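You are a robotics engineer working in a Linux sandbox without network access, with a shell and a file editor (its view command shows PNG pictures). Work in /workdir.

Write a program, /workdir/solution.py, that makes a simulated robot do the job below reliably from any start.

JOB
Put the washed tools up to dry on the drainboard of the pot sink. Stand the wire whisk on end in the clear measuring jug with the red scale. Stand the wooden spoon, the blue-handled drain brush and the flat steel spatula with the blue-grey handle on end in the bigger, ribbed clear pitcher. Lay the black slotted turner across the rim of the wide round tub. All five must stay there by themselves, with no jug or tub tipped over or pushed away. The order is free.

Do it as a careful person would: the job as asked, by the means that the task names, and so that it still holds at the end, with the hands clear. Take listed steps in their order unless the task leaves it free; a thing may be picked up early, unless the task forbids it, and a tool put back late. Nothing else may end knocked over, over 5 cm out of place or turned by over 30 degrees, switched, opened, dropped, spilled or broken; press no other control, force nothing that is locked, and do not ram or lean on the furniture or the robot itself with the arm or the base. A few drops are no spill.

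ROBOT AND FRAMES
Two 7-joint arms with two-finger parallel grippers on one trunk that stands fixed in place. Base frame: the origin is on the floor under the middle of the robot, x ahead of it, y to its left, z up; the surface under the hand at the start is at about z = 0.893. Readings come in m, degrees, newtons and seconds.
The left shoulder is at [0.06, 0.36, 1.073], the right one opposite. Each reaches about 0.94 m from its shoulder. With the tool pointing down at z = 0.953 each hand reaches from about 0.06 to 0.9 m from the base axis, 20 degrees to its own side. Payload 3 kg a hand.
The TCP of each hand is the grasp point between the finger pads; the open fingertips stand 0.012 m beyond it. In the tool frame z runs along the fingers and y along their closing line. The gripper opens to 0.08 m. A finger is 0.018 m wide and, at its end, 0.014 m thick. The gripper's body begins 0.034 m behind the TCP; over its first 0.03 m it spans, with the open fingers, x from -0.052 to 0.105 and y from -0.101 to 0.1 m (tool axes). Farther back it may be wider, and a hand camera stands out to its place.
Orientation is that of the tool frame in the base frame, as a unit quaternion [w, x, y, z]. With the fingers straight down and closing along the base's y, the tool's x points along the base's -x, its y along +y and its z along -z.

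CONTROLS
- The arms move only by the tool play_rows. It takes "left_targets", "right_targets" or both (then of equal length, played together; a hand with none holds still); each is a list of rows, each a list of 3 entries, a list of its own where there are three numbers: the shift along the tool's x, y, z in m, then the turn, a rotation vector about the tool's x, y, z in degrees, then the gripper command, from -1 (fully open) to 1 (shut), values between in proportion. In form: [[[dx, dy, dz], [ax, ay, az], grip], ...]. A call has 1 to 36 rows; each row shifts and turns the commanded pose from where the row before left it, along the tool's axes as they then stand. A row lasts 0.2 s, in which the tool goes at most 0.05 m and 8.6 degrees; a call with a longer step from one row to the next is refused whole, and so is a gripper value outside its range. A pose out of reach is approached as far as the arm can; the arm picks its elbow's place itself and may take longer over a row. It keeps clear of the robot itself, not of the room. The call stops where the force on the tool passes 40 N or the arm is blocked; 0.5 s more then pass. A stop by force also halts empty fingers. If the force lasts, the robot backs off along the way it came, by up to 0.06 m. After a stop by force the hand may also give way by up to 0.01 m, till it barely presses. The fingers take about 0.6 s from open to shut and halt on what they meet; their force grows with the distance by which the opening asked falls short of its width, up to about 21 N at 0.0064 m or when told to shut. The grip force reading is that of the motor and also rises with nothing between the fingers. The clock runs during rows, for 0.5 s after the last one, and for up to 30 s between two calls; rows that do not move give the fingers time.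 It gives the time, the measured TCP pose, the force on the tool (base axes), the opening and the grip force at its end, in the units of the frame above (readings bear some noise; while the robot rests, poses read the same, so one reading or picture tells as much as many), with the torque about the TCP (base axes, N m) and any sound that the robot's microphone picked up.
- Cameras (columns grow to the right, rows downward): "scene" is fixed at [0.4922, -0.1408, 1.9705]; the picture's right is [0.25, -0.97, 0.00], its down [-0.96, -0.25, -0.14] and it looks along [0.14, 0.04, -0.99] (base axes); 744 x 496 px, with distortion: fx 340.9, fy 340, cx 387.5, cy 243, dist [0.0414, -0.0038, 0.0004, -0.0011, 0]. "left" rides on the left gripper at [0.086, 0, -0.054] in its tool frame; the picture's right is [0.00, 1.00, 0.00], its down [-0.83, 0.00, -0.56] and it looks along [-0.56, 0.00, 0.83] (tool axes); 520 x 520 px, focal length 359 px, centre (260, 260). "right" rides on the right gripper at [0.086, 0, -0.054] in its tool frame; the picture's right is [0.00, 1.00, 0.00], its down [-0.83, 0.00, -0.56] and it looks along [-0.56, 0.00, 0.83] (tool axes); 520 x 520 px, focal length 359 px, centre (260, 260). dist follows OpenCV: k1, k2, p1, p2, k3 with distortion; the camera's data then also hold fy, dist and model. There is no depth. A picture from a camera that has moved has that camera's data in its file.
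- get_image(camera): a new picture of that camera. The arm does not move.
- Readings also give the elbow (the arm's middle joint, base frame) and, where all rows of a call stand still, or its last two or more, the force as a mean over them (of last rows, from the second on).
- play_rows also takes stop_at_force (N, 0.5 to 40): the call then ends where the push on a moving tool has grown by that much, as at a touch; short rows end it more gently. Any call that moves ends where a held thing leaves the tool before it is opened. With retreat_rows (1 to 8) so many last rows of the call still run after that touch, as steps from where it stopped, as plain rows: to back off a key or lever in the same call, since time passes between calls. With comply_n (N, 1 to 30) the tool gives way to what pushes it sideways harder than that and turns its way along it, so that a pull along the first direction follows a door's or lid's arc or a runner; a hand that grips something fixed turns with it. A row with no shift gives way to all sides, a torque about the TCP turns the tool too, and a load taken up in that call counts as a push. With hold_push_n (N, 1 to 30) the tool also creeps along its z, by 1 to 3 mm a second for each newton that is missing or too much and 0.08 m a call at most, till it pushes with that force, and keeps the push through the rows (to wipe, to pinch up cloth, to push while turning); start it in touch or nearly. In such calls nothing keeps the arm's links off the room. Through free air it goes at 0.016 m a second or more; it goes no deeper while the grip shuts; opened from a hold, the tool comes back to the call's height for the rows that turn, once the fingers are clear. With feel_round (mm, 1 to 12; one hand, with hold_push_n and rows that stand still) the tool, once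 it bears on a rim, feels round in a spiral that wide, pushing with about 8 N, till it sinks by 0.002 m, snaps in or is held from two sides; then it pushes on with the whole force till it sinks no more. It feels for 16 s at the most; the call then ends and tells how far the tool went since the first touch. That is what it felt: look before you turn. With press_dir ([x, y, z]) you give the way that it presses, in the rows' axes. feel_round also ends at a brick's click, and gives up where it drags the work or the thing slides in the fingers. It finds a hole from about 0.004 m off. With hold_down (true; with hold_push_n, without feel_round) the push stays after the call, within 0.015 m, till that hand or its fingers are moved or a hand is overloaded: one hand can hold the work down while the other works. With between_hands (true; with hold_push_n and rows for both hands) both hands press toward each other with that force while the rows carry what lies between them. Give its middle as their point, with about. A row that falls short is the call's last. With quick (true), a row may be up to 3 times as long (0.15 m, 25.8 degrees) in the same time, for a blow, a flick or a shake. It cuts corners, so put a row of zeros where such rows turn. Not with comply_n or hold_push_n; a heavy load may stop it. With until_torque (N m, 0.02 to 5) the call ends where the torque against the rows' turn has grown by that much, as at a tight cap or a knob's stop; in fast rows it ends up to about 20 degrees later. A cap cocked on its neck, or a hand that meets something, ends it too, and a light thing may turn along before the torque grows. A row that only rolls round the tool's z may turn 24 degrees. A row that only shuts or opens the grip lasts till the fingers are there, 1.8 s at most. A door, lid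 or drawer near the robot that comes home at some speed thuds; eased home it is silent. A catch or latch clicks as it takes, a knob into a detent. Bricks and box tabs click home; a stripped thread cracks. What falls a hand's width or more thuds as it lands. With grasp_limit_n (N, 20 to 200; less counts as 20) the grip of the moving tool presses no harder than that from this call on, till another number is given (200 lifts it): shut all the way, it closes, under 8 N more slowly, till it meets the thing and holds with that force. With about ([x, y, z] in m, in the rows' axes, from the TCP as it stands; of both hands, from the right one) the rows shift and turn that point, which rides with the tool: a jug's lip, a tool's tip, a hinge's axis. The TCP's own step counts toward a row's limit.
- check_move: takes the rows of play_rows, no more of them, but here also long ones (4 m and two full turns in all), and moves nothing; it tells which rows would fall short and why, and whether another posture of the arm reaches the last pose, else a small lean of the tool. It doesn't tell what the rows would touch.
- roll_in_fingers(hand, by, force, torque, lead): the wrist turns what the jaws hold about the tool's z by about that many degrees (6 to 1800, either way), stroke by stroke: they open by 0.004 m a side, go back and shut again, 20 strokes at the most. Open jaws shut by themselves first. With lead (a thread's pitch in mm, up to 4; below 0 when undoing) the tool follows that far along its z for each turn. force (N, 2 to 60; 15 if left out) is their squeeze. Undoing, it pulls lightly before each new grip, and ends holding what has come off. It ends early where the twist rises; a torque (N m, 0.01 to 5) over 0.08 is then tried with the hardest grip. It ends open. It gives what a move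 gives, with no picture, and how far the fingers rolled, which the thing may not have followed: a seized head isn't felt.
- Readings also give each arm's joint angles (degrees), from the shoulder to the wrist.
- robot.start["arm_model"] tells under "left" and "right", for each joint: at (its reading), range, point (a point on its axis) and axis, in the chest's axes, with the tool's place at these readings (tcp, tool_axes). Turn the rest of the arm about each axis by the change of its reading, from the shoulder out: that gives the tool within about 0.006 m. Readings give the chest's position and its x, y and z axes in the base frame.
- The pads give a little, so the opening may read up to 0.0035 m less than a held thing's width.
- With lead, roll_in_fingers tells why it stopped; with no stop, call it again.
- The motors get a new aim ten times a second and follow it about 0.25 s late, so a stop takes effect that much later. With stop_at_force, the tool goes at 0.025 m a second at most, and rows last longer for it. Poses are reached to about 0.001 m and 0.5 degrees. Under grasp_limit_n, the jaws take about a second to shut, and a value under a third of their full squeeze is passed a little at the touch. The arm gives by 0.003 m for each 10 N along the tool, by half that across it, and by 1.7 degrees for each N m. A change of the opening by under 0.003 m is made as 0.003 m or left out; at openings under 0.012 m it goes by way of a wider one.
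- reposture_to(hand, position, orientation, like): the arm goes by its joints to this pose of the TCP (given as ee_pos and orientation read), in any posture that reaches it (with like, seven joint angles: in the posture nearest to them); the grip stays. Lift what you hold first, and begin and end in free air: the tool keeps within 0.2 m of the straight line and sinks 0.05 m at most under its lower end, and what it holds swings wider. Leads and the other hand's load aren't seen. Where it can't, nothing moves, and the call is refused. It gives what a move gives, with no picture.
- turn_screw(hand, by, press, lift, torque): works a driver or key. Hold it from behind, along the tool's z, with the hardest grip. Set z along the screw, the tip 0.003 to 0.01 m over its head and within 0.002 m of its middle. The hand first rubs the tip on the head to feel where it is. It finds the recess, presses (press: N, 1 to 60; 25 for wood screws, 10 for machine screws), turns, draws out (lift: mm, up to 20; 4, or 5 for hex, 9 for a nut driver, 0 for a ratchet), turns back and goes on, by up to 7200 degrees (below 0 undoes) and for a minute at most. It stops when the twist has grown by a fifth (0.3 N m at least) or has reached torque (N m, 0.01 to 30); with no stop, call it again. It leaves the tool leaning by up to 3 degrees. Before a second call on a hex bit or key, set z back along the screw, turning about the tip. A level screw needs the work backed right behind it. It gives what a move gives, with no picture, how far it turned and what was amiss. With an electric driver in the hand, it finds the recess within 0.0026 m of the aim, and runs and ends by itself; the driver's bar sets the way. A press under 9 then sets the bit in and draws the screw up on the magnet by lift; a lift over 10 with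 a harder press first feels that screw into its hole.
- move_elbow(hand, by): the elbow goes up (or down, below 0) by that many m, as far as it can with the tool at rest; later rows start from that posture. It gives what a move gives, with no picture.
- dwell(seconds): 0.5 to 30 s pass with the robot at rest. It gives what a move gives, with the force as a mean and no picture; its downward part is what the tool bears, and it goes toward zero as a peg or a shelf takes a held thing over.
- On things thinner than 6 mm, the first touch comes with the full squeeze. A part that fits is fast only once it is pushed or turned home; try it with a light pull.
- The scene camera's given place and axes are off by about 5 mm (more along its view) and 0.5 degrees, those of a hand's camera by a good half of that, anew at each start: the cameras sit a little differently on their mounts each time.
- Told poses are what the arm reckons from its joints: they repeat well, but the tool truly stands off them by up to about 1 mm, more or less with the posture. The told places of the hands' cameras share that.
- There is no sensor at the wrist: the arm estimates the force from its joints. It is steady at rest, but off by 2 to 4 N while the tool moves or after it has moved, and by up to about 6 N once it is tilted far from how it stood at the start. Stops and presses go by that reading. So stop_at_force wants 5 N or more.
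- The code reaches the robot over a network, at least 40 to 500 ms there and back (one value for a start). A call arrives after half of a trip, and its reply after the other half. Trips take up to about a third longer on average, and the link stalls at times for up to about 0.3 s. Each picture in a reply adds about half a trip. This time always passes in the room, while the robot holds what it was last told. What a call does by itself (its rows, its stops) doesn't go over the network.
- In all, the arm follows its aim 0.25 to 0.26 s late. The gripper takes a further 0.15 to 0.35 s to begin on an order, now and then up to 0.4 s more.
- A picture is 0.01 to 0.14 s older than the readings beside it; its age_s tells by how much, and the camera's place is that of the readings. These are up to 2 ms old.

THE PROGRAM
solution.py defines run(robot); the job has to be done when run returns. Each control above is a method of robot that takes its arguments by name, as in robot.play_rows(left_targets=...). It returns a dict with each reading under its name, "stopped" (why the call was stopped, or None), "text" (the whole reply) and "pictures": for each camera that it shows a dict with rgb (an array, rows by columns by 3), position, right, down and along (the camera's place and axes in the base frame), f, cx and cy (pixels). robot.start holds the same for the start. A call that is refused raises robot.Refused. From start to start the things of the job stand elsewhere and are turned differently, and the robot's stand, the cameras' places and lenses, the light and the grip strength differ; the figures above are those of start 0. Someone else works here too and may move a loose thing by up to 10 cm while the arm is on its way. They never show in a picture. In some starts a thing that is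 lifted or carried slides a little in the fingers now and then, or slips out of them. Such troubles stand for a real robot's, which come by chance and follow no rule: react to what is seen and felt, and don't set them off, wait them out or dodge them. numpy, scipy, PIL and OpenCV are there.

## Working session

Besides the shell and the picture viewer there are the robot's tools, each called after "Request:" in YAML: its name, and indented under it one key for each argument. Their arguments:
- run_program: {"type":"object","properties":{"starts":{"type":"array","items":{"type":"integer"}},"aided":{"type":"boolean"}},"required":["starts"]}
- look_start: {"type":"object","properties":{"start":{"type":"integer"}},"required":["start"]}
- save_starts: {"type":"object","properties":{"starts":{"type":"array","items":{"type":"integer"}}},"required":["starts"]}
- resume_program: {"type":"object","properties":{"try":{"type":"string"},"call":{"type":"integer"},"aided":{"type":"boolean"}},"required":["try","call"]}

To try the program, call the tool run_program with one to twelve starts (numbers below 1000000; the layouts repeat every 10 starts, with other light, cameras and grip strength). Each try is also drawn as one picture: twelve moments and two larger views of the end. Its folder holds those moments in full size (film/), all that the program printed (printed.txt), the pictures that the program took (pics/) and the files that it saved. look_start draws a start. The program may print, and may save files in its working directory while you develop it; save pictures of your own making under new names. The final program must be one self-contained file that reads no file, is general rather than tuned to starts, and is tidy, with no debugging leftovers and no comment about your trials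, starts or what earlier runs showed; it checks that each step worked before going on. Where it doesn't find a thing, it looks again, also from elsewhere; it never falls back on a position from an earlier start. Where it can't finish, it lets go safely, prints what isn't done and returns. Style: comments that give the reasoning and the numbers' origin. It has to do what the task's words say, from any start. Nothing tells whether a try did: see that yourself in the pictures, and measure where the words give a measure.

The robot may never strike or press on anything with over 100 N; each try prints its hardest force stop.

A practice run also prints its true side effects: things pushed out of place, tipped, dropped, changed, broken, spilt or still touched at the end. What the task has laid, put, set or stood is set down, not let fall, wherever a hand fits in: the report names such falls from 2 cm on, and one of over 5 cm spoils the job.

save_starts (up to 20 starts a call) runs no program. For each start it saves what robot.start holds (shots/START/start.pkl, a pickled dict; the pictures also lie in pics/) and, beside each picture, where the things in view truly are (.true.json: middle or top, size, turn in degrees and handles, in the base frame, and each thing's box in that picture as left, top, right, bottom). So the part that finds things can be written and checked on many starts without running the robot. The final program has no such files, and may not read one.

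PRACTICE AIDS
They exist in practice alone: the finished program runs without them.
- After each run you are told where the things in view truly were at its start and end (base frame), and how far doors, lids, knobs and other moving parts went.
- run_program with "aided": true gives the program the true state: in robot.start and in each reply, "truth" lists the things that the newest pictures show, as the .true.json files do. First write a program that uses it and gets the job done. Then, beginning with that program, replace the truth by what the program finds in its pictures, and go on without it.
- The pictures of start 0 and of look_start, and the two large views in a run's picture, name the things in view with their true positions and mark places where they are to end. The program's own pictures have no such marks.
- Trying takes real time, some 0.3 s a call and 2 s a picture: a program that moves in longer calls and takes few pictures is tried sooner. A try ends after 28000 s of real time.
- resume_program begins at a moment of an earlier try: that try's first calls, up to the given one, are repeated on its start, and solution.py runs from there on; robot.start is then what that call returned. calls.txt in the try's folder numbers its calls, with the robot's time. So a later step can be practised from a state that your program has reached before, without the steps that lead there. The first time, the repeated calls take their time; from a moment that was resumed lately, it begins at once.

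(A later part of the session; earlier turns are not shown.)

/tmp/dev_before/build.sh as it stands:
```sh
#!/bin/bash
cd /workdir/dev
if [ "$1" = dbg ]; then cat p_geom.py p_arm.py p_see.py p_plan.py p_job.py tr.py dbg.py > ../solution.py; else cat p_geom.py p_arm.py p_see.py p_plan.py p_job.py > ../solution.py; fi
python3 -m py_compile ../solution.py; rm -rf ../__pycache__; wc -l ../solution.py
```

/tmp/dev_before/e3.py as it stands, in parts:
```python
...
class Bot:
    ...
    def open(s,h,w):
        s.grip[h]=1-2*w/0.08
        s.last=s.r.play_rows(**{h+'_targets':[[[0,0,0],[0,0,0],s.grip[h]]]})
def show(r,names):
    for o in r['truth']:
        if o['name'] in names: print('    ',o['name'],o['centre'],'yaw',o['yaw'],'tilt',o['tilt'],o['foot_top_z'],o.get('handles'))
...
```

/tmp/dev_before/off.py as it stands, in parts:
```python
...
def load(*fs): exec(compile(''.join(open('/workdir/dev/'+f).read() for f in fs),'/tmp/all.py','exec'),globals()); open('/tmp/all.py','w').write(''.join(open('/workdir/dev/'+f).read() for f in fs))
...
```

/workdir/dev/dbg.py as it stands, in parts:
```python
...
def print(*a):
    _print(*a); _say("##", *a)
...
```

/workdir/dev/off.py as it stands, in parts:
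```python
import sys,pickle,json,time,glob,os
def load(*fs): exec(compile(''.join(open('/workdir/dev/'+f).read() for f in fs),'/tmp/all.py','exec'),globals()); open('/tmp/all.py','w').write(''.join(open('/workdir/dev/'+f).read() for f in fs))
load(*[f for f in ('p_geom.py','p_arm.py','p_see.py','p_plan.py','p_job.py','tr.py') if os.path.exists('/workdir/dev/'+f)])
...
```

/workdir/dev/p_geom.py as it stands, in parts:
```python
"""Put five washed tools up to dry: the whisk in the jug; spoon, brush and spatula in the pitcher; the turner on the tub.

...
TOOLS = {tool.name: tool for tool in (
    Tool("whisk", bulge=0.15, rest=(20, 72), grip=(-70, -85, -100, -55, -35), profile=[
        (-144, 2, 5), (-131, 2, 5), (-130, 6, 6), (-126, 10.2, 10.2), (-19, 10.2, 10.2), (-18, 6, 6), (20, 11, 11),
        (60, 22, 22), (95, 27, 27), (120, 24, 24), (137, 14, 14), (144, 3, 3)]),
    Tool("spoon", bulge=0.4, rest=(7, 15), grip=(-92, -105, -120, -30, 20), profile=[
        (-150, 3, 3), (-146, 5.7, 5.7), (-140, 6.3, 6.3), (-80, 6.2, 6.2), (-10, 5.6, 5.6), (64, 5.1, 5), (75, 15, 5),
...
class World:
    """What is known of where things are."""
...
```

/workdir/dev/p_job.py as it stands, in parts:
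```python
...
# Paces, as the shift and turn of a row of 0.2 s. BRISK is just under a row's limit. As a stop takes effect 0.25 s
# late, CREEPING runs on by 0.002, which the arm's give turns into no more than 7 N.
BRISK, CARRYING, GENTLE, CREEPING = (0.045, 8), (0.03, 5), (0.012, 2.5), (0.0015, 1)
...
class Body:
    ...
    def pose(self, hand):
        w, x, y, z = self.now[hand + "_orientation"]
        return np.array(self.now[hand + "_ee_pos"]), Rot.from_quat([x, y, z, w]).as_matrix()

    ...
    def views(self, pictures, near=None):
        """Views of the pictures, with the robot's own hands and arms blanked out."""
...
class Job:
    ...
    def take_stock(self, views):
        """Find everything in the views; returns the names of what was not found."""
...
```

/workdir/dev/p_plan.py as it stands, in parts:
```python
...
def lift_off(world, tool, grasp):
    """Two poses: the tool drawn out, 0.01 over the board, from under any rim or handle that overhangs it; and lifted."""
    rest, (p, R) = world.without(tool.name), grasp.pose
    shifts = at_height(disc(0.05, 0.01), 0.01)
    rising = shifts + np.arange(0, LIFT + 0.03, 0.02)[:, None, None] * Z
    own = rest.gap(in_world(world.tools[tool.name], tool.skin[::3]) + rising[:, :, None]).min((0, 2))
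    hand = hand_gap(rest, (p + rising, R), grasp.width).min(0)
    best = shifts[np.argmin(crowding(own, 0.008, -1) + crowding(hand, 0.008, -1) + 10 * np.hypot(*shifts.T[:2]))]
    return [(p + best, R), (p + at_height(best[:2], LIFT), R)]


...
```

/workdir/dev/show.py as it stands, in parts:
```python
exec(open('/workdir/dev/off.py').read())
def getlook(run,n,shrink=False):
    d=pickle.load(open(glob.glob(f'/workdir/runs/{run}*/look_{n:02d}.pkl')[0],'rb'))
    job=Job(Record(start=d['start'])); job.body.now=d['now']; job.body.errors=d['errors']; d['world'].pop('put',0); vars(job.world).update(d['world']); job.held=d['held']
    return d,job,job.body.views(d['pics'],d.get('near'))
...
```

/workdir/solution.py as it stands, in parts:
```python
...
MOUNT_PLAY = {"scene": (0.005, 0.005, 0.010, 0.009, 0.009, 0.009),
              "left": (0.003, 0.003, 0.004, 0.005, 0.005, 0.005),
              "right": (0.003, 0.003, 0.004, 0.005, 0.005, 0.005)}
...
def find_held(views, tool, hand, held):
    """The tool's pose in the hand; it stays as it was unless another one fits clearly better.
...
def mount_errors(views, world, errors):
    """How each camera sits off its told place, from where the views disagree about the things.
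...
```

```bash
                for camera, picture in pictures.items()]

    def look(self, near=None):
        """New views from the scene camera and from both hands."""
        pictures = {camera: self.robot.get_image(camera=camera)["pictures"][camera] for camera in MOUNT_PLAY}
        return self.views(pictures, near)

    def rows(self, hand, poses):
        steps = [in_hand(a, b) for a, b in zip([self.pose(hand)] + poses, poses)]
        return {hand + "_targets": [[shift.tolist(), Rot.from_matrix(turn).as_rotvec(degrees=True).tolist(),
                                     self.grip[hand]] for shift, turn in steps]}

    def can_follow(self, hand, path):
        stride = int(np.ceil(len(path) / 36))
        try:
            reply = self.robot.check_move(**self.rows(hand, path[::-stride][::-1]))
        except self.robot.Refused:
            return False
        return hand + " hand would fall short" not in reply

    def paced(self, hand, path, pace):
        """Poses along the path that are one row apart: long steps are cut up, and short ones joined."""
        def rows_between(a, b):
            return max(np.divide(apart(a, b), pace))

        here = self.pose(hand)
        steps = chain(here, *[(b, max(1, int(np.ceil(rows_between(a, b))))) for a, b in zip([here] + path, path)])
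        poses = [here]
        for pose, following in zip(steps, steps[1:] + [None]):
            if following is None or rows_between(poses[-1], following) > 1.05:
                poses.append(pose)
        return poses[1:]

    def move(self, hand, path, pace, touch=None):
        """Follow the poses. With touch (N), stop at a push of that much and return True; other stops are hitches."""
        poses = self.paced(hand, path, pace)
        for k in range(0, len(poses), 35):
            # The first row is halved, since it also makes up for what the last call has fallen short by.
            part, held = between(self.pose(hand), poses[k], 2) + poses[k + 1:k + 35], self.holds(hand)
            self.now = self.robot.play_rows(**self.rows(hand, part), **({"stop_at_force": touch} if touch else {}))
            if held and not self.holds(hand):
                raise Hitch("it slipped out of the fingers")
            if self.now["stopped"]:
                if touch:
                    return True
                raise Hitch(self.now["stopped"])
            if max(np.divide(apart(self.pose(hand), part[-1]), (0.012, 4))) > 1:    # ten times its usual error
                raise Hitch("the arm fell short")
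        return False

    def fingers(self, hand, opening):
        """A row that only works the grip lasts till the fingers are there."""
        self.grip[hand] = float(1 - opening / 0.04)
        self.now = self.robot.play_rows(**self.rows(hand, [self.pose(hand)]))

    def swing_to(self, hand, pose):
        """Go by the joints, which also unwinds the wrist. Only for the free air round the lookouts."""
        x, y, z, w = Rot.from_matrix(pose[1]).as_quat().tolist()
        self.now = self.robot.reposture_to(hand=hand, position=pose[0].tolist(), orientation=[w, x, y, z],
                                           like=REST_JOINTS)


# ======================================================================================================================
# The job
# ======================================================================================================================

# The turner goes first, while no handles stand in its way. The thick brush takes the empty pitcher, the thin blade
# finds room last, and the whisk waits till the hand no longer has to pass over the jug.
ORDER = ("turner", "brush", "spoon", "spatula", "whisk")
MAX_GOES = 8    # how often a tool is taken before it is given up


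class Job:
    def __init__(self, robot):
        self.body, self.world = Body(robot), World()
        self.load = None                            # the tool in the hand: see placings
        self.goes = dict.fromkeys(ORDER, 0)
        self.carried = set()                        # tools that have been carried off; only they can be in a vessel
        self.balks = {hand: [] for hand in HANDS}   # where each hand has failed to grasp

    def attempt(self, step, *arguments):
        try:
            step(*arguments)
        except (Hitch, self.body.robot.Refused) as why:
            print("Hitch:", why)

    def stance(self, hand):
        """What the planner needs to know of one arm. To it, the other arm and both shoulders are obstacles."""
        body, world = self.body, copy.copy(self.world)
        world.robot = body.bones(other(hand)) + [(SHOULDERS[side] - 0.3 * Z, SHOULDERS[side] + 0.05 * Z, radius)
                                                 for side, radius in ((hand, 0.08), (other(hand), 0.11))]
        return Record(arm=body.arms[hand], joints=body.joints(hand), pose=body.pose(hand), world=world,
                      balks=self.balks[hand], can_follow=lambda path: body.can_follow(hand, path))

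    def to_lookouts(self, number=0, hands=HANDS):
        for hand in hands:
            self.attempt(self.body.swing_to, hand, lookout(hand, number))

    def take_stock(self, views):
        """Find everything in the views; returns the names of what was not found."""
        world = self.world
        if world.corner is None:
            corner, score = find_corner(views)
            if score < FOUND:
                return ["drainboard"]
            world.corner = corner
        clear = behind(views, world, world.put)
        missing, found = [name for name in VESSELS if not revise_vessel(clear, world, name)[0]], []
        # The plainest colours come first; what is found is blanked out for the rest.
        for name in ("brush", "spoon", "spatula", "turner", "whisk"):
            seen, _ = revise_tool(views, world, name, found, TOOL_FOUND, 0, name in self.carried)
            (found if seen else missing).append(name)
        return missing

    def survey(self, views=None):
        """Find everything, from the other lookouts if need be. What is still not seen is forgotten."""
        missing = self.take_stock(views or self.body.look())
        for number in range(1, len(LOOKOUTS)):
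            if not missing:
                break
            print("Looking again from elsewhere for:", ", ".join(missing))
            self.to_lookouts(number)
            _, *from_hands = self.body.look()
            self.to_lookouts()
            scene, *_ = self.body.look()    # with the arms out of its way again
            missing = self.take_stock([scene, *from_hands])
        self.world = self.world.without(*missing)

    def begin(self):
        """Find the cameras' errors, twice since better fits give better errors, and then the things."""
        body = self.body
        first = body.views({hand: body.robot.start["pictures"][hand] for hand in HANDS})
        self.to_lookouts()
        views = body.look()
        for _ in range(2):
            self.take_stock(views)
            body.errors = mount_errors(views + first, self.world, body.errors)
            views = [view.mount(body.errors[view.camera]) for view in views]
            self.world = World()
        self.survey(views)

    def others_moved(self, views, tool):
        """Take note of whatever, apart from the tool, is clearly better seen elsewhere than at its known place.

        The arm hides much at such times, so this asks for more than a survey does.
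        """
        world, views = self.world, far(views)
        if self.load:
            balls = tool.balls(out_of_hand(self.body.pose(self.load.hand), self.load.held))
            views = [view.hiding(balls) for view in views]
        clear = behind(views, world, world.tools)
        moved = [revise_vessel(clear, world, name, True)[1] for name in list(world.vessels)]
        moved += [revise_tool(views, world, name, world.tools, TOOL_SURE - 0.05, 0.12)[1]
                  for name in sorted(set(world.tools) - world.put - {tool.name})]
        return any(moved)

    def hover(self, plan):
        """Bring the hand over the tool and look; returns the plan that holds for things as they are seen there."""
        body, world, tool, hand = self.body, self.world, plan.tool, plan.hand
        for _ in range(3):
            body.fingers(hand, plan.grasp.opening)
            body.move(hand, plan.way, BRISK)
            body.move(hand, [shifted(plan.grasp.pose, HOVER * Z)], CARRYING)
            views = body.look(hand)
            # The hand itself hides part of the tool now, so a lower score will do.
            seen, moved = revise_tool(coarse(views), world, tool.name, world.tools, 0.75 * TOOL_FOUND, 0.08)
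            if not seen:
                raise Hitch("it is no longer in sight")
            if not (self.others_moved(views, tool) or moved):
                return plan
            print("Something is not where it was seen; planning anew.")
            body.move(hand, [shifted(plan.grasp.pose, 1.5 * LIFT * Z)], CARRYING)
            plan = best_plan(world, [self.stance(hand)], tool, plan.aside)
            if plan is None:
                raise Hitch("this hand cannot take it any more")
        raise Hitch("things do not keep their places")

    def pick_up(self, plan):
        plan = self.hover(plan)
        body, tool, hand, grasp = self.body, plan.tool, plan.hand, plan.grasp
        # A touch in the last 0.004 is just the board.
        if body.move(hand, [grasp.pose], GENTLE, touch=BUMP) and apart(body.pose(hand), grasp.pose)[0] > 0.004:
            raise Hitch("the fingers came down on something")
        body.fingers(hand, 0)
        if abs(body.opening(hand) - grasp.width) > 0.006:   # the pads alone give by up to 0.0035
            body.fingers(hand, grasp.opening)
            raise Hitch("the fingers did not close on its handle")
        # The fingers have pushed it to their middle.
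        middle, axes = in_hand(body.pose(hand), self.world.tools.pop(tool.name))
        self.load = Record(hand=hand, held=(middle * (1, 0, 1), axes), opening=grasp.opening, snags=[])
        body.move(hand, plan.lift, GENTLE)
        self.carried.add(tool.name)
        body.move(hand, plan.carry.way, CARRYING)

    def check_hold(self, views, tool):
        """Measure how the tool sits in the fingers; returns how far its tip has shifted."""
        old = self.load.held
        new = self.load.held = find_held(views, tool, self.body.pose(self.load.hand), old)
        return np.linalg.norm(new[0] - old[0] + tool.half * (new[1] - old[1])[:, 0])

    def set_down(self, tool, aside):
        body, world, load, hand = self.body, self.world, self.load, self.load.hand
        views = body.look(hand)
        self.check_hold(views, tool)
        self.others_moved(views, tool)
        if load.snags:  # what it has met may have shifted
            for name in sorted(world.put):
                revise_tool(far(views), world, name, (), TOOL_SURE, 0.08, True)
        carry = best_carry(self.stance(hand), tool, load, placings(world, tool, load, aside))
        if carry is None:
            raise Hitch("there is no room to put it")
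        body.move(hand, carry.way, CARRYING)
        body.move(hand, [carry.above], CARRYING)

        # A last look. The hand makes up for a shift of the tool that is within the gap planned round it.
        views, planned = body.look(hand), load.held
        if self.check_hold(views, tool) > 0.008 or self.others_moved(views, tool):
            body.move(hand, [carry.before], CARRYING)
            raise Hitch("the tool or its place has shifted")

        def amended(pose):
            c, A = out_of_hand(pose, planned)
            R = A @ load.held[1].T
            return c - R @ load.held[0], R

        # Down until it bears. If that is more than 0.018 early, it is not on the floor or rim but on another tool.
        bottom = amended(carry.bottom)
        if not body.move(hand, [amended(carry.above), shifted(bottom, 0.008 * Z)], GENTLE, touch=BUMP):
            body.move(hand, [shifted(bottom, -0.03 * Z)], CREEPING, touch=TOUCH)
        high = body.pose(hand)[0][2] - bottom[0][2]
        if high > 0.018:
            c, A = out_of_hand(bottom, load.held)
            load.snags.append(c + tool.half * A[:, 0])
            body.move(hand, [carry.above, carry.before], GENTLE)
            raise Hitch("it met something on the way down")

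        # It is leaned at the height that was felt, eased by 0.001 so that its foot does not drag the vessel along.
        body.move(hand, [shifted(amended(carry.lean), (high + 0.001) * Z)], GENTLE)
        body.fingers(hand, load.opening)
        world.tools[tool.name] = out_of_hand(body.pose(hand), load.held)
        body.move(hand, [shifted(amended(carry.clear), high * Z)], GENTLE)

    def let_go(self, hand):
        """The last resort: lower what the hand holds until it bears on something, and only then open."""
        p, R = self.body.pose(hand)
        self.body.move(hand, [(at_height(p[:2], BOARD + 0.015), R)], GENTLE, touch=TOUCH)
        self.body.fingers(hand, self.load.opening)

    def withdraw(self, hand):
        """Up or back from the things, and on to the lookout; with the wrist as it is, if it can't turn on the way."""
        body, stance, home = self.body, self.stance(hand), lookout(hand)
        here = stance.pose
        outs = [shifted(here, up * Z - back * here[1][:, 2]) for up in (0.001, 0.12) for back in (0, 0.1)]
        options = [Record(way=between(here, out, 5) + way, close=[], cost=cost) for out in outs
                   for end, cost in ((home, 0), ((home[0], out[1]), 1.5)) for way in swings(out, end, (0, 0.1))]
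        options = rated(stance.world, stance.arm, stance.joints, options, body.opening(hand))
        way = (first_passable(stance, options, options[0].cost + 20, asks=24) or options[0]).way
        body.move(hand, way[:5], CARRYING)
        body.move(hand, way[5:], BRISK)

    def carry_out(self, plan):
        """Take the tool and set it down. Whatever comes of it, the hands end empty at their lookouts."""
        body, tool, hand = self.body, plan.tool, plan.hand
        print("Taking the", tool.name, "with the", hand, "hand.")
        self.attempt(self.pick_up, plan)
        if self.load is None:
            self.balks[hand].append(plan.grasp.pose[0])
        if body.holds(hand):
            # The free hand's camera watches the tool from the side.
            self.attempt(body.swing_to, other(hand), lookout(other(hand), target=body.pose(hand)[0] - 0.15 * Z))
        # If it won't go in as it is held, it is laid on the board, to be taken anew.
        for aside in [plan.aside] * 5 + [0, 180]:
            if body.holds(hand):
                self.attempt(self.set_down, tool, aside)
        if body.holds(hand):
            self.attempt(self.let_go, hand)
        self.load = None
        self.attempt(self.withdraw, hand)
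        self.to_lookouts(hands=(hand, other(hand)))

    def next_plan(self):
        """The plan for the first tool that is not in its place and can be taken now, or None."""
        world, stances = self.world, [self.stance(hand) for hand in HANDS]
        for name in ORDER:
            ready = name in world.tools and HOME_OF[name] in world.vessels
            if ready and not world.is_put(name) and self.goes[name] < MAX_GOES:
                plan = best_step(world, stances, TOOLS[name])
                if plan:
                    self.goes[name] += 1
                    return plan
        return None

    def do(self):
        self.begin()
        for plan in iter(self.next_plan, None):
            self.carry_out(plan)
            self.survey()
        left = [name for name in ORDER if not self.world.is_put(name)]
        print("Not done: " + ", ".join(left) if left else "All five tools are put up to dry.")


def run(robot):
    Job(robot).do()
E
python3 - <<'E'
s=open('/workdir/dev/dbg.py').read()
s=s.replace('''    u, top, x = DEBUG_HELD
''','''    u = _POL[0][1]; x, top = max(_POL[1:], key=lambda f: f[1])
''').replace('''_wrap("find_held", _after_held)''','''_POL = []
_wrap("polish", lambda r, b, *a: _POL.append(r))
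_wrap("find_held", _after_held, lambda *a: _POL.clear())''')
open('/workdir/dev/dbg.py','w').write(s)
E
dev/build.sh; awk 'length>120{print FILENAME": "FNR": "length}' solution.py
```

```text
1622 ../solution.py
solution.py: 1: 121
solution.py: 1040: 121
```

```bash
cd /workdir; sed -i 's|"""Put five washed tools up to dry: the whisk in the jug; spoon, brush and spatula in the pitcher; the turner on the tub.|"""Put five washed tools up to dry: whisk in the jug; spoon, brush and spatula in the pitcher; turner across the tub.|' dev/p_geom.py
python3 - <<'E'
s=open('/workdir/dev/p_plan.py').read()
s=s.replace('"""Two poses: the tool drawn out, 0.01 over the board, from under any rim or handle that overhangs it; and lifted."""','"""Two poses: the tool drawn out, 0.01 over the board, from under any rim or handle above it; and then lifted."""')
open('/workdir/dev/p_plan.py','w').write(s)
s=open('/workdir/dev/p_job.py').read()
s=s.replace("which the arm's give turns into no more than 7 N.","which the arm's give turns into about 10 N.").replace("# ten times its usual error","# about ten times its told error")
open('/workdir/dev/p_job.py','w').write(s)
s=open('/workdir/dev/off.py').read()
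s=s.replace("'/workdir/dev/'+f","DEV+f").replace("def load(","DEV=os.environ.get('DEV','/workdir/dev/')\ndef load(")
open('/workdir/dev/off.py','w').write(s)
E
dev/build.sh; awk 'length>120{print FILENAME": "FNR": "length}' solution.py
cat > /tmp/reg.py <<'E'
exec(open('/workdir/dev/show.py').read())
cv2.setNumThreads(1)
for run in ('015_start83','013_start66'):
    d,job,V=getlook(run,1); job.body.errors={c:np.zeros(6) for c in MOUNT_PLAY}; V=job.body.views(d['pics'])
    job.world=World(); print(job.take_stock(V)); e=mount_errors(V,job.world,job.body.errors)
    print(job.world.corner,job.world.vessels,{n:p[0] for n,p in job.world.tools.items()},{c:x*1000 for c,x in e.items()})
d,job,V=getlook('015_start83',20); print(find_held(V,TOOLS['spatula'],job.body.pose('right'),job.held))
E
export OMP_NUM_THREADS=1 OPENBLAS_NUM_THREADS=1
(DEV=/tmp/dev_bak3/ python3 /tmp/reg.py; DEV=/tmp/dev_bak3/ python3 dev/rand.py 1 2 3 4 5 6) > /tmp/old.txt 2>&1 &
(python3 /tmp/reg.py; python3 dev/rand.py 1 2 3 4 5 6) > /tmp/new.txt 2>&1; wait; cat /tmp/old.txt; echo; cat /tmp/new.txt
```

```text
1622 ../solution.py
['spoon']
[0.249 0.25 ] {'tub': array([0.776, 0.104, 1.438]), 'jug': array([ 0.698, -0.243,  1.887]), 'pitcher': array([  0.819,  -0.112, 267.   ])} {'brush': array([0.467, 0.098, 0.919]), 'spatula': array([ 0.516, -0.005,  0.898]), 'turner': array([ 0.521, -0.105,  0.903]), 'whisk': array([ 0.427, -0.293,  0.913])} {'scene': array([-1.069,  1.216, -0.427, -3.048, -5.057,  0.508]), 'left': array([ 1.746, -0.167,  1.061,  3.476,  4.974,  0.025]), 'right': array([ 1.675,  0.66 , -0.927, -3.427,  3.243,  1.849])}
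[]
[0.258 0.297] {'tub': array([ 0.782,  0.144, -5.535]), 'jug': array([ 0.706, -0.206,  1.215]), 'pitcher': array([  0.827,  -0.063, 270.941])} {'brush': array([0.473, 0.136, 0.908]), 'spoon': array([0.489, 0.222, 0.9  ]), 'spatula': array([0.524, 0.035, 0.898]), 'turner': array([ 0.475, -0.075,  0.903]), 'whisk': array([ 0.453, -0.191,  0.913])} {'scene': array([ 1.641, -0.57 ,  7.868,  0.148,  5.369,  7.966]), 'left': array([ 0.847,  1.177, -1.091, -2.267,  1.93 , -3.468]), 'right': array([ 0.112,  0.33 , -0.225, -1.648, -0.162, -0.955])}
(array([-0.083,  0.   , -0.005]), array([[-0.99 , -0.005,  0.14 ],
       [-0.005,  1.   ,  0.001],
       [-0.14 , -0.   , -0.99 ]]))
1 [0.05 0.  ] turn-l 3 | brus-l 3 | spoo-l-ASIDE 9 | spoo-r 6 | spat-l 2 | whis-r 5 15s
2 [ 0.1  -0.05] turn-l 1 | brus-r 3 | spoo-r 7 | spat-r 3 | whis-r 3 10s
3 [ 0.1  -0.05] turn-l 1 | brus-r 4 | spoo-r 8 | spat-r-ASIDE 5 | spat-r 4 | whis-l 3 24s
4 [0.1  0.05] turn-l 1 | brus-r 5 | spoo-r 9 | spat-r 7 | whis-r 3 12s
5 [0.1  0.05] turn-l 1 | brus-l 3 | spoo-l 8 | spat-l 4 | whis-r 3 13s
6 [0.05 0.  ] turn-l 2 | brus-r 3 | spoo-l 10 | spat-r 3 | whis-r 22 37s

['spoon']
[0.249 0.25 ] {'tub': array([0.776, 0.104, 1.438]), 'jug': array([ 0.698, -0.243,  1.887]), 'pitcher': array([  0.819,  -0.112, 267.   ])} {'brush': array([0.466, 0.098, 0.919]), 'spatula': array([ 0.517, -0.005,  0.898]), 'turner': array([ 0.521, -0.104,  0.903]), 'whisk': array([ 0.427, -0.293,  0.913])} {'scene': array([-1.075,  1.225, -0.482, -3.059, -5.066,  0.52 ]), 'left': array([ 1.739, -0.172,  1.036,  3.461,  4.961,  0.042]), 'right': array([ 1.676,  0.647, -0.904, -3.363,  3.212,  1.782])}
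[]
[0.258 0.297] {'tub': array([0.782, 0.144, 1.166]), 'jug': array([ 0.706, -0.206,  1.394]), 'pitcher': array([  0.828,  -0.063, 270.862])} {'brush': array([0.473, 0.136, 0.908]), 'spoon': array([0.489, 0.222, 0.9  ]), 'spatula': array([0.524, 0.036, 0.898]), 'turner': array([ 0.475, -0.075,  0.903]), 'whisk': array([ 0.453, -0.191,  0.913])} {'scene': array([ 1.639, -0.577,  7.851,  0.154,  5.363,  7.988]), 'left': array([ 0.849,  1.177, -1.087, -2.272,  1.93 , -3.471]), 'right': array([ 0.113,  0.331, -0.224, -1.649, -0.168, -0.971])}
(array([-0.083,  0.   , -0.005]), array([[-0.99 , -0.005,  0.139],
       [-0.005,  1.   ,  0.001],
       [-0.139, -0.   , -0.99 ]]))
1 [0.05 0.  ] turn-l 3 | brus-l 3 | spoo-l-ASIDE 9 | spoo-r 6 | spat-l 2 | whis-r 5 16s
2 [ 0.1  -0.05] turn-l 1 | brus-r 3 | spoo-r 7 | spat-r 3 | whis-r 3 9s
3 [ 0.1  -0.05] turn-l 1 | brus-r 4 | spoo-r 8 | spat-r-ASIDE 5 | spat-r 4 | whis-l 3 25s
4 [0.1  0.05] turn-l 1 | brus-r 5 | spoo-r 9 | spat-r 7 | whis-r 3 13s
5 [0.1  0.05] turn-l 1 | brus-l 3 | spoo-l 8 | spat-l 4 | whis-r 3 12s
6 [0.05 0.  ] turn-l 2 | brus-r 3 | spoo-l 10 | spat-r 3 | whis-r 22 40s
```

```bash
cd /workdir; cp solution.py /tmp/solution_v1.py; export OMP_NUM_THREADS=1 OPENBLAS_NUM_THREADS=1; nohup nice python3 dev/rand.py $(seq 7 90) > /tmp/rand1.txt 2>&1 &
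```

```text
(no output)
```

Request:
run_program:
  starts: [90,91,92,93,94,95,96,97,98,99]

```text
start 90: the program ran to its end; ended at 593 s after 307 calls; force stops 0; side effects: none; picture: runs/016_start90/film.png
truly, at the start (base frame, m): whisk middle [0.48, -0.26, 0.92], turned 0.0 degrees; measure sink top [0.7, -0.299, 0.897], turned 93.0 degrees; wooden spoon middle [0.481, 0.166, 0.901], turned -174.0 degrees; pitcher sink top [0.86, -0.261, 0.897], turned -6.0 degrees; drain brush middle [0.52, 0.09, 0.908], turned -90.0 degrees; grey-handled spatula middle [0.567, -0.01, 0.898], turned 0.0 degrees; turner middle [0.52, -0.12, 0.903], turned 0.0 degrees; round tub middle [0.83, 0.1, 0.947], turned -90.0 degrees; measuring jug middle [0.699, -0.273, 0.961], turned 93.0 degrees; pitcher middle [0.892, -0.264, 0.977], turned -6.0 degrees
truly, at the end (base frame, m): whisk middle [0.729, -0.316, 1.027], turned 152.0 degrees; measure sink top [0.7, -0.3, 0.897], turned 94.0 degrees; wooden spoon middle [0.892, -0.269, 1.027], turned -177.0 degrees; pitcher sink top [0.86, -0.261, 0.897], turned -5.0 degrees; drain brush middle [0.898, -0.241, 1.056], turned 127.0 degrees; grey-handled spatula middle [0.855, -0.312, 1.053], turned -67.0 degrees; turner middle [0.823, 0.106, 1.008], turned -50.0 degrees; round tub middle [0.83, 0.1, 0.947], turned -90.0 degrees
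Taking the turner with the left hand.
Taking the brush with the right hand.
Taking the spoon with the right hand.
Something is not where it was seen; planning anew.
Hitch: this hand cannot take it any more
Taking the spoon with the left hand.
Taking the spoon with the right hand.
Taking the spatula with the right hand.
Taking the whisk with the right hand.
Hitch: it slipped out of the fingers
Taking the whisk with the right hand.
All five tools are put up to dry.

start 91: the program ran to its end; ended at 439 s after 228 calls; force stops 0; side effects: none; picture: runs/016_start91/film.png
truly, at the start (base frame, m): whisk middle [0.393, -0.14, 0.92], turned 173.0 degrees; measure sink top [0.65, -0.15, 0.897], turned 0.0 degrees; wooden spoon middle [0.378, 0.279, 0.901], turned 5.0 degrees; pitcher sink top [0.77, -0.01, 0.897], turned -90.0 degrees; drain brush middle [0.42, 0.19, 0.908], turned -90.0 degrees; grey-handled spatula middle [0.467, 0.09, 0.898], turned 0.0 degrees; turner middle [0.42, -0.02, 0.903], turned 0.0 degrees; round tub middle [0.73, 0.2, 0.947], turned -90.0 degrees; measuring jug middle [0.676, -0.15, 0.961], turned 0.0 degrees; pitcher middle [0.77, -0.042, 0.977], turned -90.0 degrees
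truly, at the end (base frame, m): whisk middle [0.68, -0.141, 1.027], turned -162.0 degrees; measure sink top [0.65, -0.15, 0.897], turned 1.0 degrees; wooden spoon middle [0.807, -0.017, 1.029], turned -159.0 degrees; pitcher sink top [0.77, -0.01, 0.897], turned -90.0 degrees; drain brush middle [0.81, 0.006, 1.056], turned 115.0 degrees; grey-handled spatula middle [0.803, 0.028, 1.056], turned 7.0 degrees; turner middle [0.73, 0.204, 1.009], turned 71.0 degrees; round tub middle [0.73, 0.2, 0.947], turned -90.0 degrees; left swing spout middle [0.694, -0.812, 1.261], turned to 0.0 degrees (shut -15.0, open 110.0)
truly, parts that move: left swing spout turns from -15 (shut) to 110 (open) degrees: 0 at the start, 0 to 0 on the way, 0 at the end
Taking the turner with the left hand.
Taking the brush with the left hand.
Taking the spoon with the right hand.
Taking the spoon with the right hand.
Taking the spatula with the right hand.
Taking the whisk with the left hand.
All five tools are put up to dry.

start 92: the program ran to its end; ended at 485 s after 188 calls; force stops 0; side effects: none; picture: runs/016_start92/film.png
truly, at the start (base frame, m): whisk middle [0.519, -0.242, 0.92], turned 3.0 degrees; measure sink top [0.75, -0.25, 0.897], turned 0.0 degrees; wooden spoon middle [0.52, 0.18, 0.901], turned 0.0 degrees; pitcher sink top [0.87, -0.11, 0.897], turned -90.0 degrees; drain brush middle [0.52, 0.09, 0.908], turned -90.0 degrees; grey-handled spatula middle [0.567, -0.01, 0.898], turned 0.0 degrees; turner middle [0.52, -0.12, 0.903], turned 0.0 degrees; round tub middle [0.83, 0.1, 0.947], turned -90.0 degrees; measuring jug middle [0.776, -0.25, 0.961], turned 0.0 degrees
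truly, at the end (base frame, m): whisk middle [0.778, -0.265, 1.027], turned 152.0 degrees; measure sink top [0.749, -0.25, 0.897], turned 0.0 degrees; wooden spoon middle [0.906, -0.114, 1.029], turned -155.0 degrees; drain brush middle [0.908, -0.09, 1.057], turned 135.0 degrees; grey-handled spatula middle [0.898, -0.068, 1.053], turned 24.0 degrees; turner middle [0.824, 0.102, 1.008], turned -40.0 degrees; round tub middle [0.83, 0.1, 0.947], turned -90.0 degrees
Taking the turner with the left hand.
Taking the brush with the right hand.
Taking the spoon with the right hand.
Taking the spatula with the right hand.
Taking the whisk with the right hand.
All five tools are put up to dry.

start 93: the program ran to its end; ended at 477 s after 195 calls; force stops 0; side effects: none; picture: runs/016_start93/film.png
truly, at the start (base frame, m): whisk middle [0.438, -0.293, 0.92], turned 18.0 degrees; measure sink top [0.7, -0.25, 0.897], turned 0.0 degrees; wooden spoon middle [0.438, 0.157, 0.901], turned -2.0 degrees; pitcher sink top [0.82, -0.11, 0.897], turned -90.0 degrees; drain brush middle [0.47, 0.09, 0.908], turned -90.0 degrees; grey-handled spatula middle [0.517, -0.01, 0.898], turned 0.0 degrees; turner middle [0.521, -0.112, 0.903], turned 175.0 degrees; round tub middle [0.78, 0.1, 0.947], turned -90.0 degrees; measuring jug middle [0.726, -0.25, 0.961], turned 0.0 degrees; pitcher middle [0.82, -0.142, 0.977], turned -90.0 degrees
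truly, at the end (base frame, m): whisk middle [0.696, -0.283, 1.026], turned 75.0 degrees; measure sink top [0.7, -0.25, 0.897], turned 0.0 degrees; wooden spoon middle [0.86, -0.134, 1.039], turned 173.0 degrees; pitcher sink top [0.82, -0.11, 0.897], turned -90.0 degrees; drain brush middle [0.859, -0.088, 1.058], turned 89.0 degrees; grey-handled spatula middle [0.85, -0.15, 1.05], turned -42.0 degrees; turner middle [0.777, 0.105, 1.009], turned 70.0 degrees; round tub middle [0.78, 0.1, 0.947], turned -90.0 degrees
Taking the turner with the left hand.
Taking the brush with the left hand.
Taking the spoon with the right hand.
Taking the spatula with the right hand.
Taking the whisk with the left hand.
All five tools are put up to dry.

start 94: the program ran to its end; ended at 468 s after 264 calls; force stops 0; side effects: none; picture: runs/016_start94/film.png
truly, at the start (base frame, m): whisk middle [0.48, -0.16, 0.92], turned 0.0 degrees; measure sink top [0.75, -0.15, 0.897], turned 0.0 degrees; wooden spoon middle [0.52, 0.28, 0.901], turned 0.0 degrees; pitcher sink top [0.87, -0.01, 0.897], turned -90.0 degrees; drain brush middle [0.517, 0.215, 0.908], turned -88.0 degrees; grey-handled spatula middle [0.567, 0.09, 0.898], turned 0.0 degrees; turner middle [0.544, -0.034, 0.903], turned -178.0 degrees; round tub middle [0.875, 0.2, 0.947], turned 1.0 degrees; measuring jug middle [0.776, -0.15, 0.961], turned 0.0 degrees; pitcher middle [0.87, -0.042, 0.977], turned -90.0 degrees
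truly, at the end (base frame, m): whisk middle [0.78, -0.159, 1.027], turned 164.0 degrees; measure sink top [0.749, -0.15, 0.897], turned 0.0 degrees; wooden spoon middle [0.9, -0.007, 1.026], turned -159.0 degrees; pitcher sink top [0.869, -0.008, 0.897], turned -91.0 degrees; drain brush middle [0.879, 0.033, 1.054], turned 71.0 degrees; grey-handled spatula middle [0.852, 0.04, 1.075], turned -23.0 degrees; turner middle [0.849, 0.195, 1.008], turned -51.0 degrees; round tub middle [0.875, 0.2, 0.947], turned 1.0 degrees
Taking the turner with the left hand.
Taking the brush with the left hand.
Taking the spoon with the right hand.
Taking the spatula with the right hand.
Looking again from elsewhere for: spatula
Taking the whisk with the right hand.
Looking again from elsewhere for: spatula
All five tools are put up to dry.

start 95: the program ran to its end; ended at 448 s after 199 calls; force stops 0; side effects: none; picture: runs/016_start95/film.png
truly, at the start (base frame, m): whisk middle [0.379, -0.159, 0.92], turned 180.0 degrees; measure sink top [0.65, -0.2, 0.897], turned 0.0 degrees; wooden spoon middle [0.42, 0.23, 0.901], turned 0.0 degrees; pitcher sink top [0.77, -0.06, 0.897], turned -90.0 degrees; drain brush middle [0.42, 0.14, 0.908], turned -90.0 degrees; grey-handled spatula middle [0.467, 0.04, 0.898], turned 0.0 degrees; turner middle [0.471, -0.048, 0.903], turned 179.0 degrees; round tub middle [0.73, 0.15, 0.947], turned -90.0 degrees; measuring jug middle [0.676, -0.2, 0.961], turned 0.0 degrees; pitcher middle [0.77, -0.092, 0.977], turned -90.0 degrees
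truly, at the end (base frame, m): whisk middle [0.68, -0.195, 1.027], turned -166.0 degrees; measure sink top [0.649, -0.2, 0.897], turned 0.0 degrees; wooden spoon middle [0.801, -0.073, 1.027], turned -175.0 degrees; pitcher sink top [0.77, -0.06, 0.897], turned -90.0 degrees; drain brush middle [0.812, -0.051, 1.057], turned 108.0 degrees; grey-handled spatula middle [0.811, -0.027, 1.061], turned -30.0 degrees; turner middle [0.728, 0.153, 1.008], turned -40.0 degrees; round tub middle [0.73, 0.15, 0.947], turned -90.0 degrees
Taking the turner with the left hand.
Something is not where it was seen; planning anew.
Taking the brush with the left hand.
Taking the spoon with the right hand.
Taking the spatula with the right hand.
Taking the whisk with the left hand.
All five tools are put up to dry.

start 96: the program ran to its end; ended at 477 s after 237 calls; force stops 0; side effects: none; picture: runs/016_start96/film.png
truly, at the start (base frame, m): whisk middle [0.44, -0.187, 0.92], turned -180.0 degrees; measure sink top [0.7, -0.2, 0.897], turned 0.0 degrees; wooden spoon middle [0.484, 0.226, 0.901], turned -179.0 degrees; pitcher sink top [0.82, -0.06, 0.897], turned -90.0 degrees; drain brush middle [0.47, 0.14, 0.908], turned -90.0 degrees; grey-handled spatula middle [0.517, 0.04, 0.898], turned 0.0 degrees; turner middle [0.47, -0.07, 0.903], turned 0.0 degrees; round tub middle [0.78, 0.15, 0.947], turned -90.0 degrees; measuring jug middle [0.726, -0.2, 0.961], turned 0.0 degrees; pitcher middle [0.82, -0.092, 0.977], turned -90.0 degrees
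truly, at the end (base frame, m): whisk middle [0.728, -0.184, 1.026], turned -149.0 degrees; measure sink top [0.7, -0.2, 0.897], turned 0.0 degrees; wooden spoon middle [0.847, -0.036, 1.027], turned -170.0 degrees; pitcher sink top [0.82, -0.06, 0.897], turned -90.0 degrees; drain brush middle [0.863, -0.056, 1.056], turned 92.0 degrees; grey-handled spatula middle [0.781, -0.028, 1.055], turned 103.0 degrees; turner middle [0.778, 0.149, 1.008], turned 70.0 degrees; round tub middle [0.78, 0.15, 0.947], turned -90.0 degrees
Taking the turner with the left hand.
Taking the brush with the left hand.
Taking the spoon with the right hand.
Taking the spatula with the right hand.
Taking the spatula with the right hand.
Taking the whisk with the left hand.
All five tools are put up to dry.

start 97: the program ran to its end; ended at 486 s after 226 calls; force stops 0; side effects: none; picture: runs/016_start97/film.png
truly, at the start (base frame, m): whisk middle [0.43, -0.21, 0.92], turned 0.0 degrees; measure sink top [0.7, -0.2, 0.897], turned 0.0 degrees; wooden spoon middle [0.47, 0.23, 0.901], turned 0.0 degrees; pitcher sink top [0.82, -0.06, 0.897], turned -90.0 degrees; drain brush middle [0.47, 0.14, 0.908], turned -90.0 degrees; grey-handled spatula middle [0.517, 0.04, 0.898], turned 0.0 degrees; turner middle [0.44, -0.063, 0.903], turned -173.0 degrees; round tub middle [0.78, 0.15, 0.947], turned -90.0 degrees; measuring jug middle [0.726, -0.2, 0.961], turned 0.0 degrees; pitcher middle [0.82, -0.092, 0.977], turned -90.0 degrees
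truly, at the end (base frame, m): whisk middle [0.706, -0.231, 1.027], turned 97.0 degrees; measure sink top [0.7, -0.2, 0.897], turned 0.0 degrees; wooden spoon middle [0.852, -0.082, 1.03], turned 180.0 degrees; pitcher sink top [0.82, -0.06, 0.897], turned -90.0 degrees; drain brush middle [0.864, -0.062, 1.057], turned 95.0 degrees; grey-handled spatula middle [0.867, -0.039, 1.056], turned -22.0 degrees; turner middle [0.777, 0.148, 1.008], turned -41.0 degrees; round tub middle [0.78, 0.15, 0.947], turned -90.0 degrees
Taking the turner with the left hand.
Something is not where it was seen; planning anew.
Hitch: the tool or its place has shifted
Hitch: the tool or its place has shifted
Taking the brush with the left hand.
Taking the spoon with the right hand.
Taking the spatula with the right hand.
Taking the whisk with the left hand.
All five tools are put up to dry.

start 98: the program ran to its end; ended at 448 s after 200 calls; force stops 0; side effects: none; picture: runs/016_start98/film.png
truly, at the start (base frame, m): whisk middle [0.373, -0.237, 0.92], turned -4.0 degrees; measure sink top [0.65, -0.2, 0.897], turned 0.0 degrees; wooden spoon middle [0.42, 0.23, 0.901], turned 0.0 degrees; pitcher sink top [0.77, -0.06, 0.897], turned -90.0 degrees; drain brush middle [0.42, 0.14, 0.908], turned -90.0 degrees; grey-handled spatula middle [0.467, 0.04, 0.898], turned 0.0 degrees; turner middle [0.444, -0.067, 0.903], turned -8.0 degrees; round tub middle [0.73, 0.15, 0.947], turned -90.0 degrees; measuring jug middle [0.676, -0.2, 0.961], turned 0.0 degrees; pitcher middle [0.77, -0.092, 0.977], turned -90.0 degrees
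truly, at the end (base frame, m): whisk middle [0.664, -0.226, 1.027], turned 119.0 degrees; measure sink top [0.651, -0.196, 0.897], turned -5.0 degrees; wooden spoon middle [0.807, -0.067, 1.028], turned -160.0 degrees; pitcher sink top [0.77, -0.06, 0.897], turned -90.0 degrees; drain brush middle [0.81, -0.044, 1.056], turned 107.0 degrees; grey-handled spatula middle [0.804, -0.022, 1.057], turned -2.0 degrees; turner middle [0.728, 0.153, 1.009], turned 70.0 degrees; round tub middle [0.73, 0.15, 0.947], turned -90.0 degrees
Taking the turner with the left hand.
Taking the brush with the left hand.
Taking the spoon with the right hand.
Taking the spatula with the right hand.
Taking the whisk with the left hand.
Something is not where it was seen; planning anew.
All five tools are put up to dry.

start 99: the program ran to its end; ended at 457 s after 199 calls; force stops 0; side effects: none; picture: runs/016_start99/film.png
truly, at the start (base frame, m): whisk middle [0.38, -0.21, 0.92], turned 0.0 degrees; measure sink top [0.618, -0.181, 0.897], turned -88.0 degrees; wooden spoon middle [0.42, 0.23, 0.901], turned 0.0 degrees; pitcher sink top [0.77, -0.06, 0.897], turned -90.0 degrees; drain brush middle [0.42, 0.14, 0.908], turned -90.0 degrees; grey-handled spatula middle [0.467, 0.04, 0.898], turned 0.0 degrees; turner middle [0.42, -0.07, 0.903], turned 0.0 degrees; round tub middle [0.73, 0.15, 0.947], turned -90.0 degrees; measuring jug middle [0.619, -0.207, 0.961], turned -88.0 degrees; pitcher middle [0.77, -0.092, 0.977], turned -90.0 degrees
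truly, at the end (base frame, m): whisk middle [0.616, -0.214, 1.026], turned 88.0 degrees; measure sink top [0.618, -0.181, 0.897], turned -88.0 degrees; wooden spoon middle [0.791, -0.031, 1.028], turned -162.0 degrees; drain brush middle [0.811, -0.048, 1.057], turned 110.0 degrees; grey-handled spatula middle [0.816, -0.084, 1.051], turned -24.0 degrees; turner middle [0.728, 0.153, 1.009], turned 71.0 degrees; round tub middle [0.73, 0.15, 0.947], turned -90.0 degrees
Taking the turner with the left hand.
Taking the brush with the left hand.
Taking the spoon with the right hand.
Taking the spatula with the right hand.
Taking the whisk with the left hand.
All five tools are put up to dry.
```

```bash
cd /workdir; cat /tmp/rand1.txt | awk '{print}' | cut -c1-150 | grep -E "STUCK|LOOP|Error" ; wc -l /tmp/rand1.txt; ls runs/016_start90 runs/016_start90/film; ls runs/016_start90/pics | tail -8; cat > /tmp/ends.py <<'E'
import sys,glob,json,cv2,numpy as np,os
tiles=[]
for d in sorted(glob.glob(sys.argv[1])):
    row=[]
    for cam in ('scene','right'):
        f=sorted(glob.glob(d+f'/pics/*_{cam}.png'))[-1]; im=cv2.imread(f)
        if cam=='right': im=im[100:420,20:340]
        else: im=im[:, 124:620]
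        im=cv2.resize(im,(320,320),interpolation=cv2.INTER_AREA); cv2.putText(im,d.split('start')[1],(4,18),0,0.6,(0,255,255),2); row.append(im)
    tiles.append(np.hstack(row))
while len(tiles)%3: tiles.append(tiles[0]*0)
cv2.imwrite('/tmp/ends.png',np.vstack([np.hstack(tiles[k:k+3]) for k in range(0,len(tiles),3)]))
E
python3 /tmp/ends.py 'runs/016_*'
```

```text
84 /tmp/rand1.txt
runs/016_start90:
calls.txt
film
film.png
pics
printed.txt
solution.py

runs/016_start90/film:
00_0s.png
01_45s.png
02_87s.png
03_133s.png
04_171s.png
05_221s.png
06_308s.png
07_388s.png
08_439s.png
09_479s.png
10_560s.png
11_593s.png
324_right.json
324_right.png
335_scene.json
335_scene.png
336_left.json
336_left.png
337_right.json
337_right.png
```

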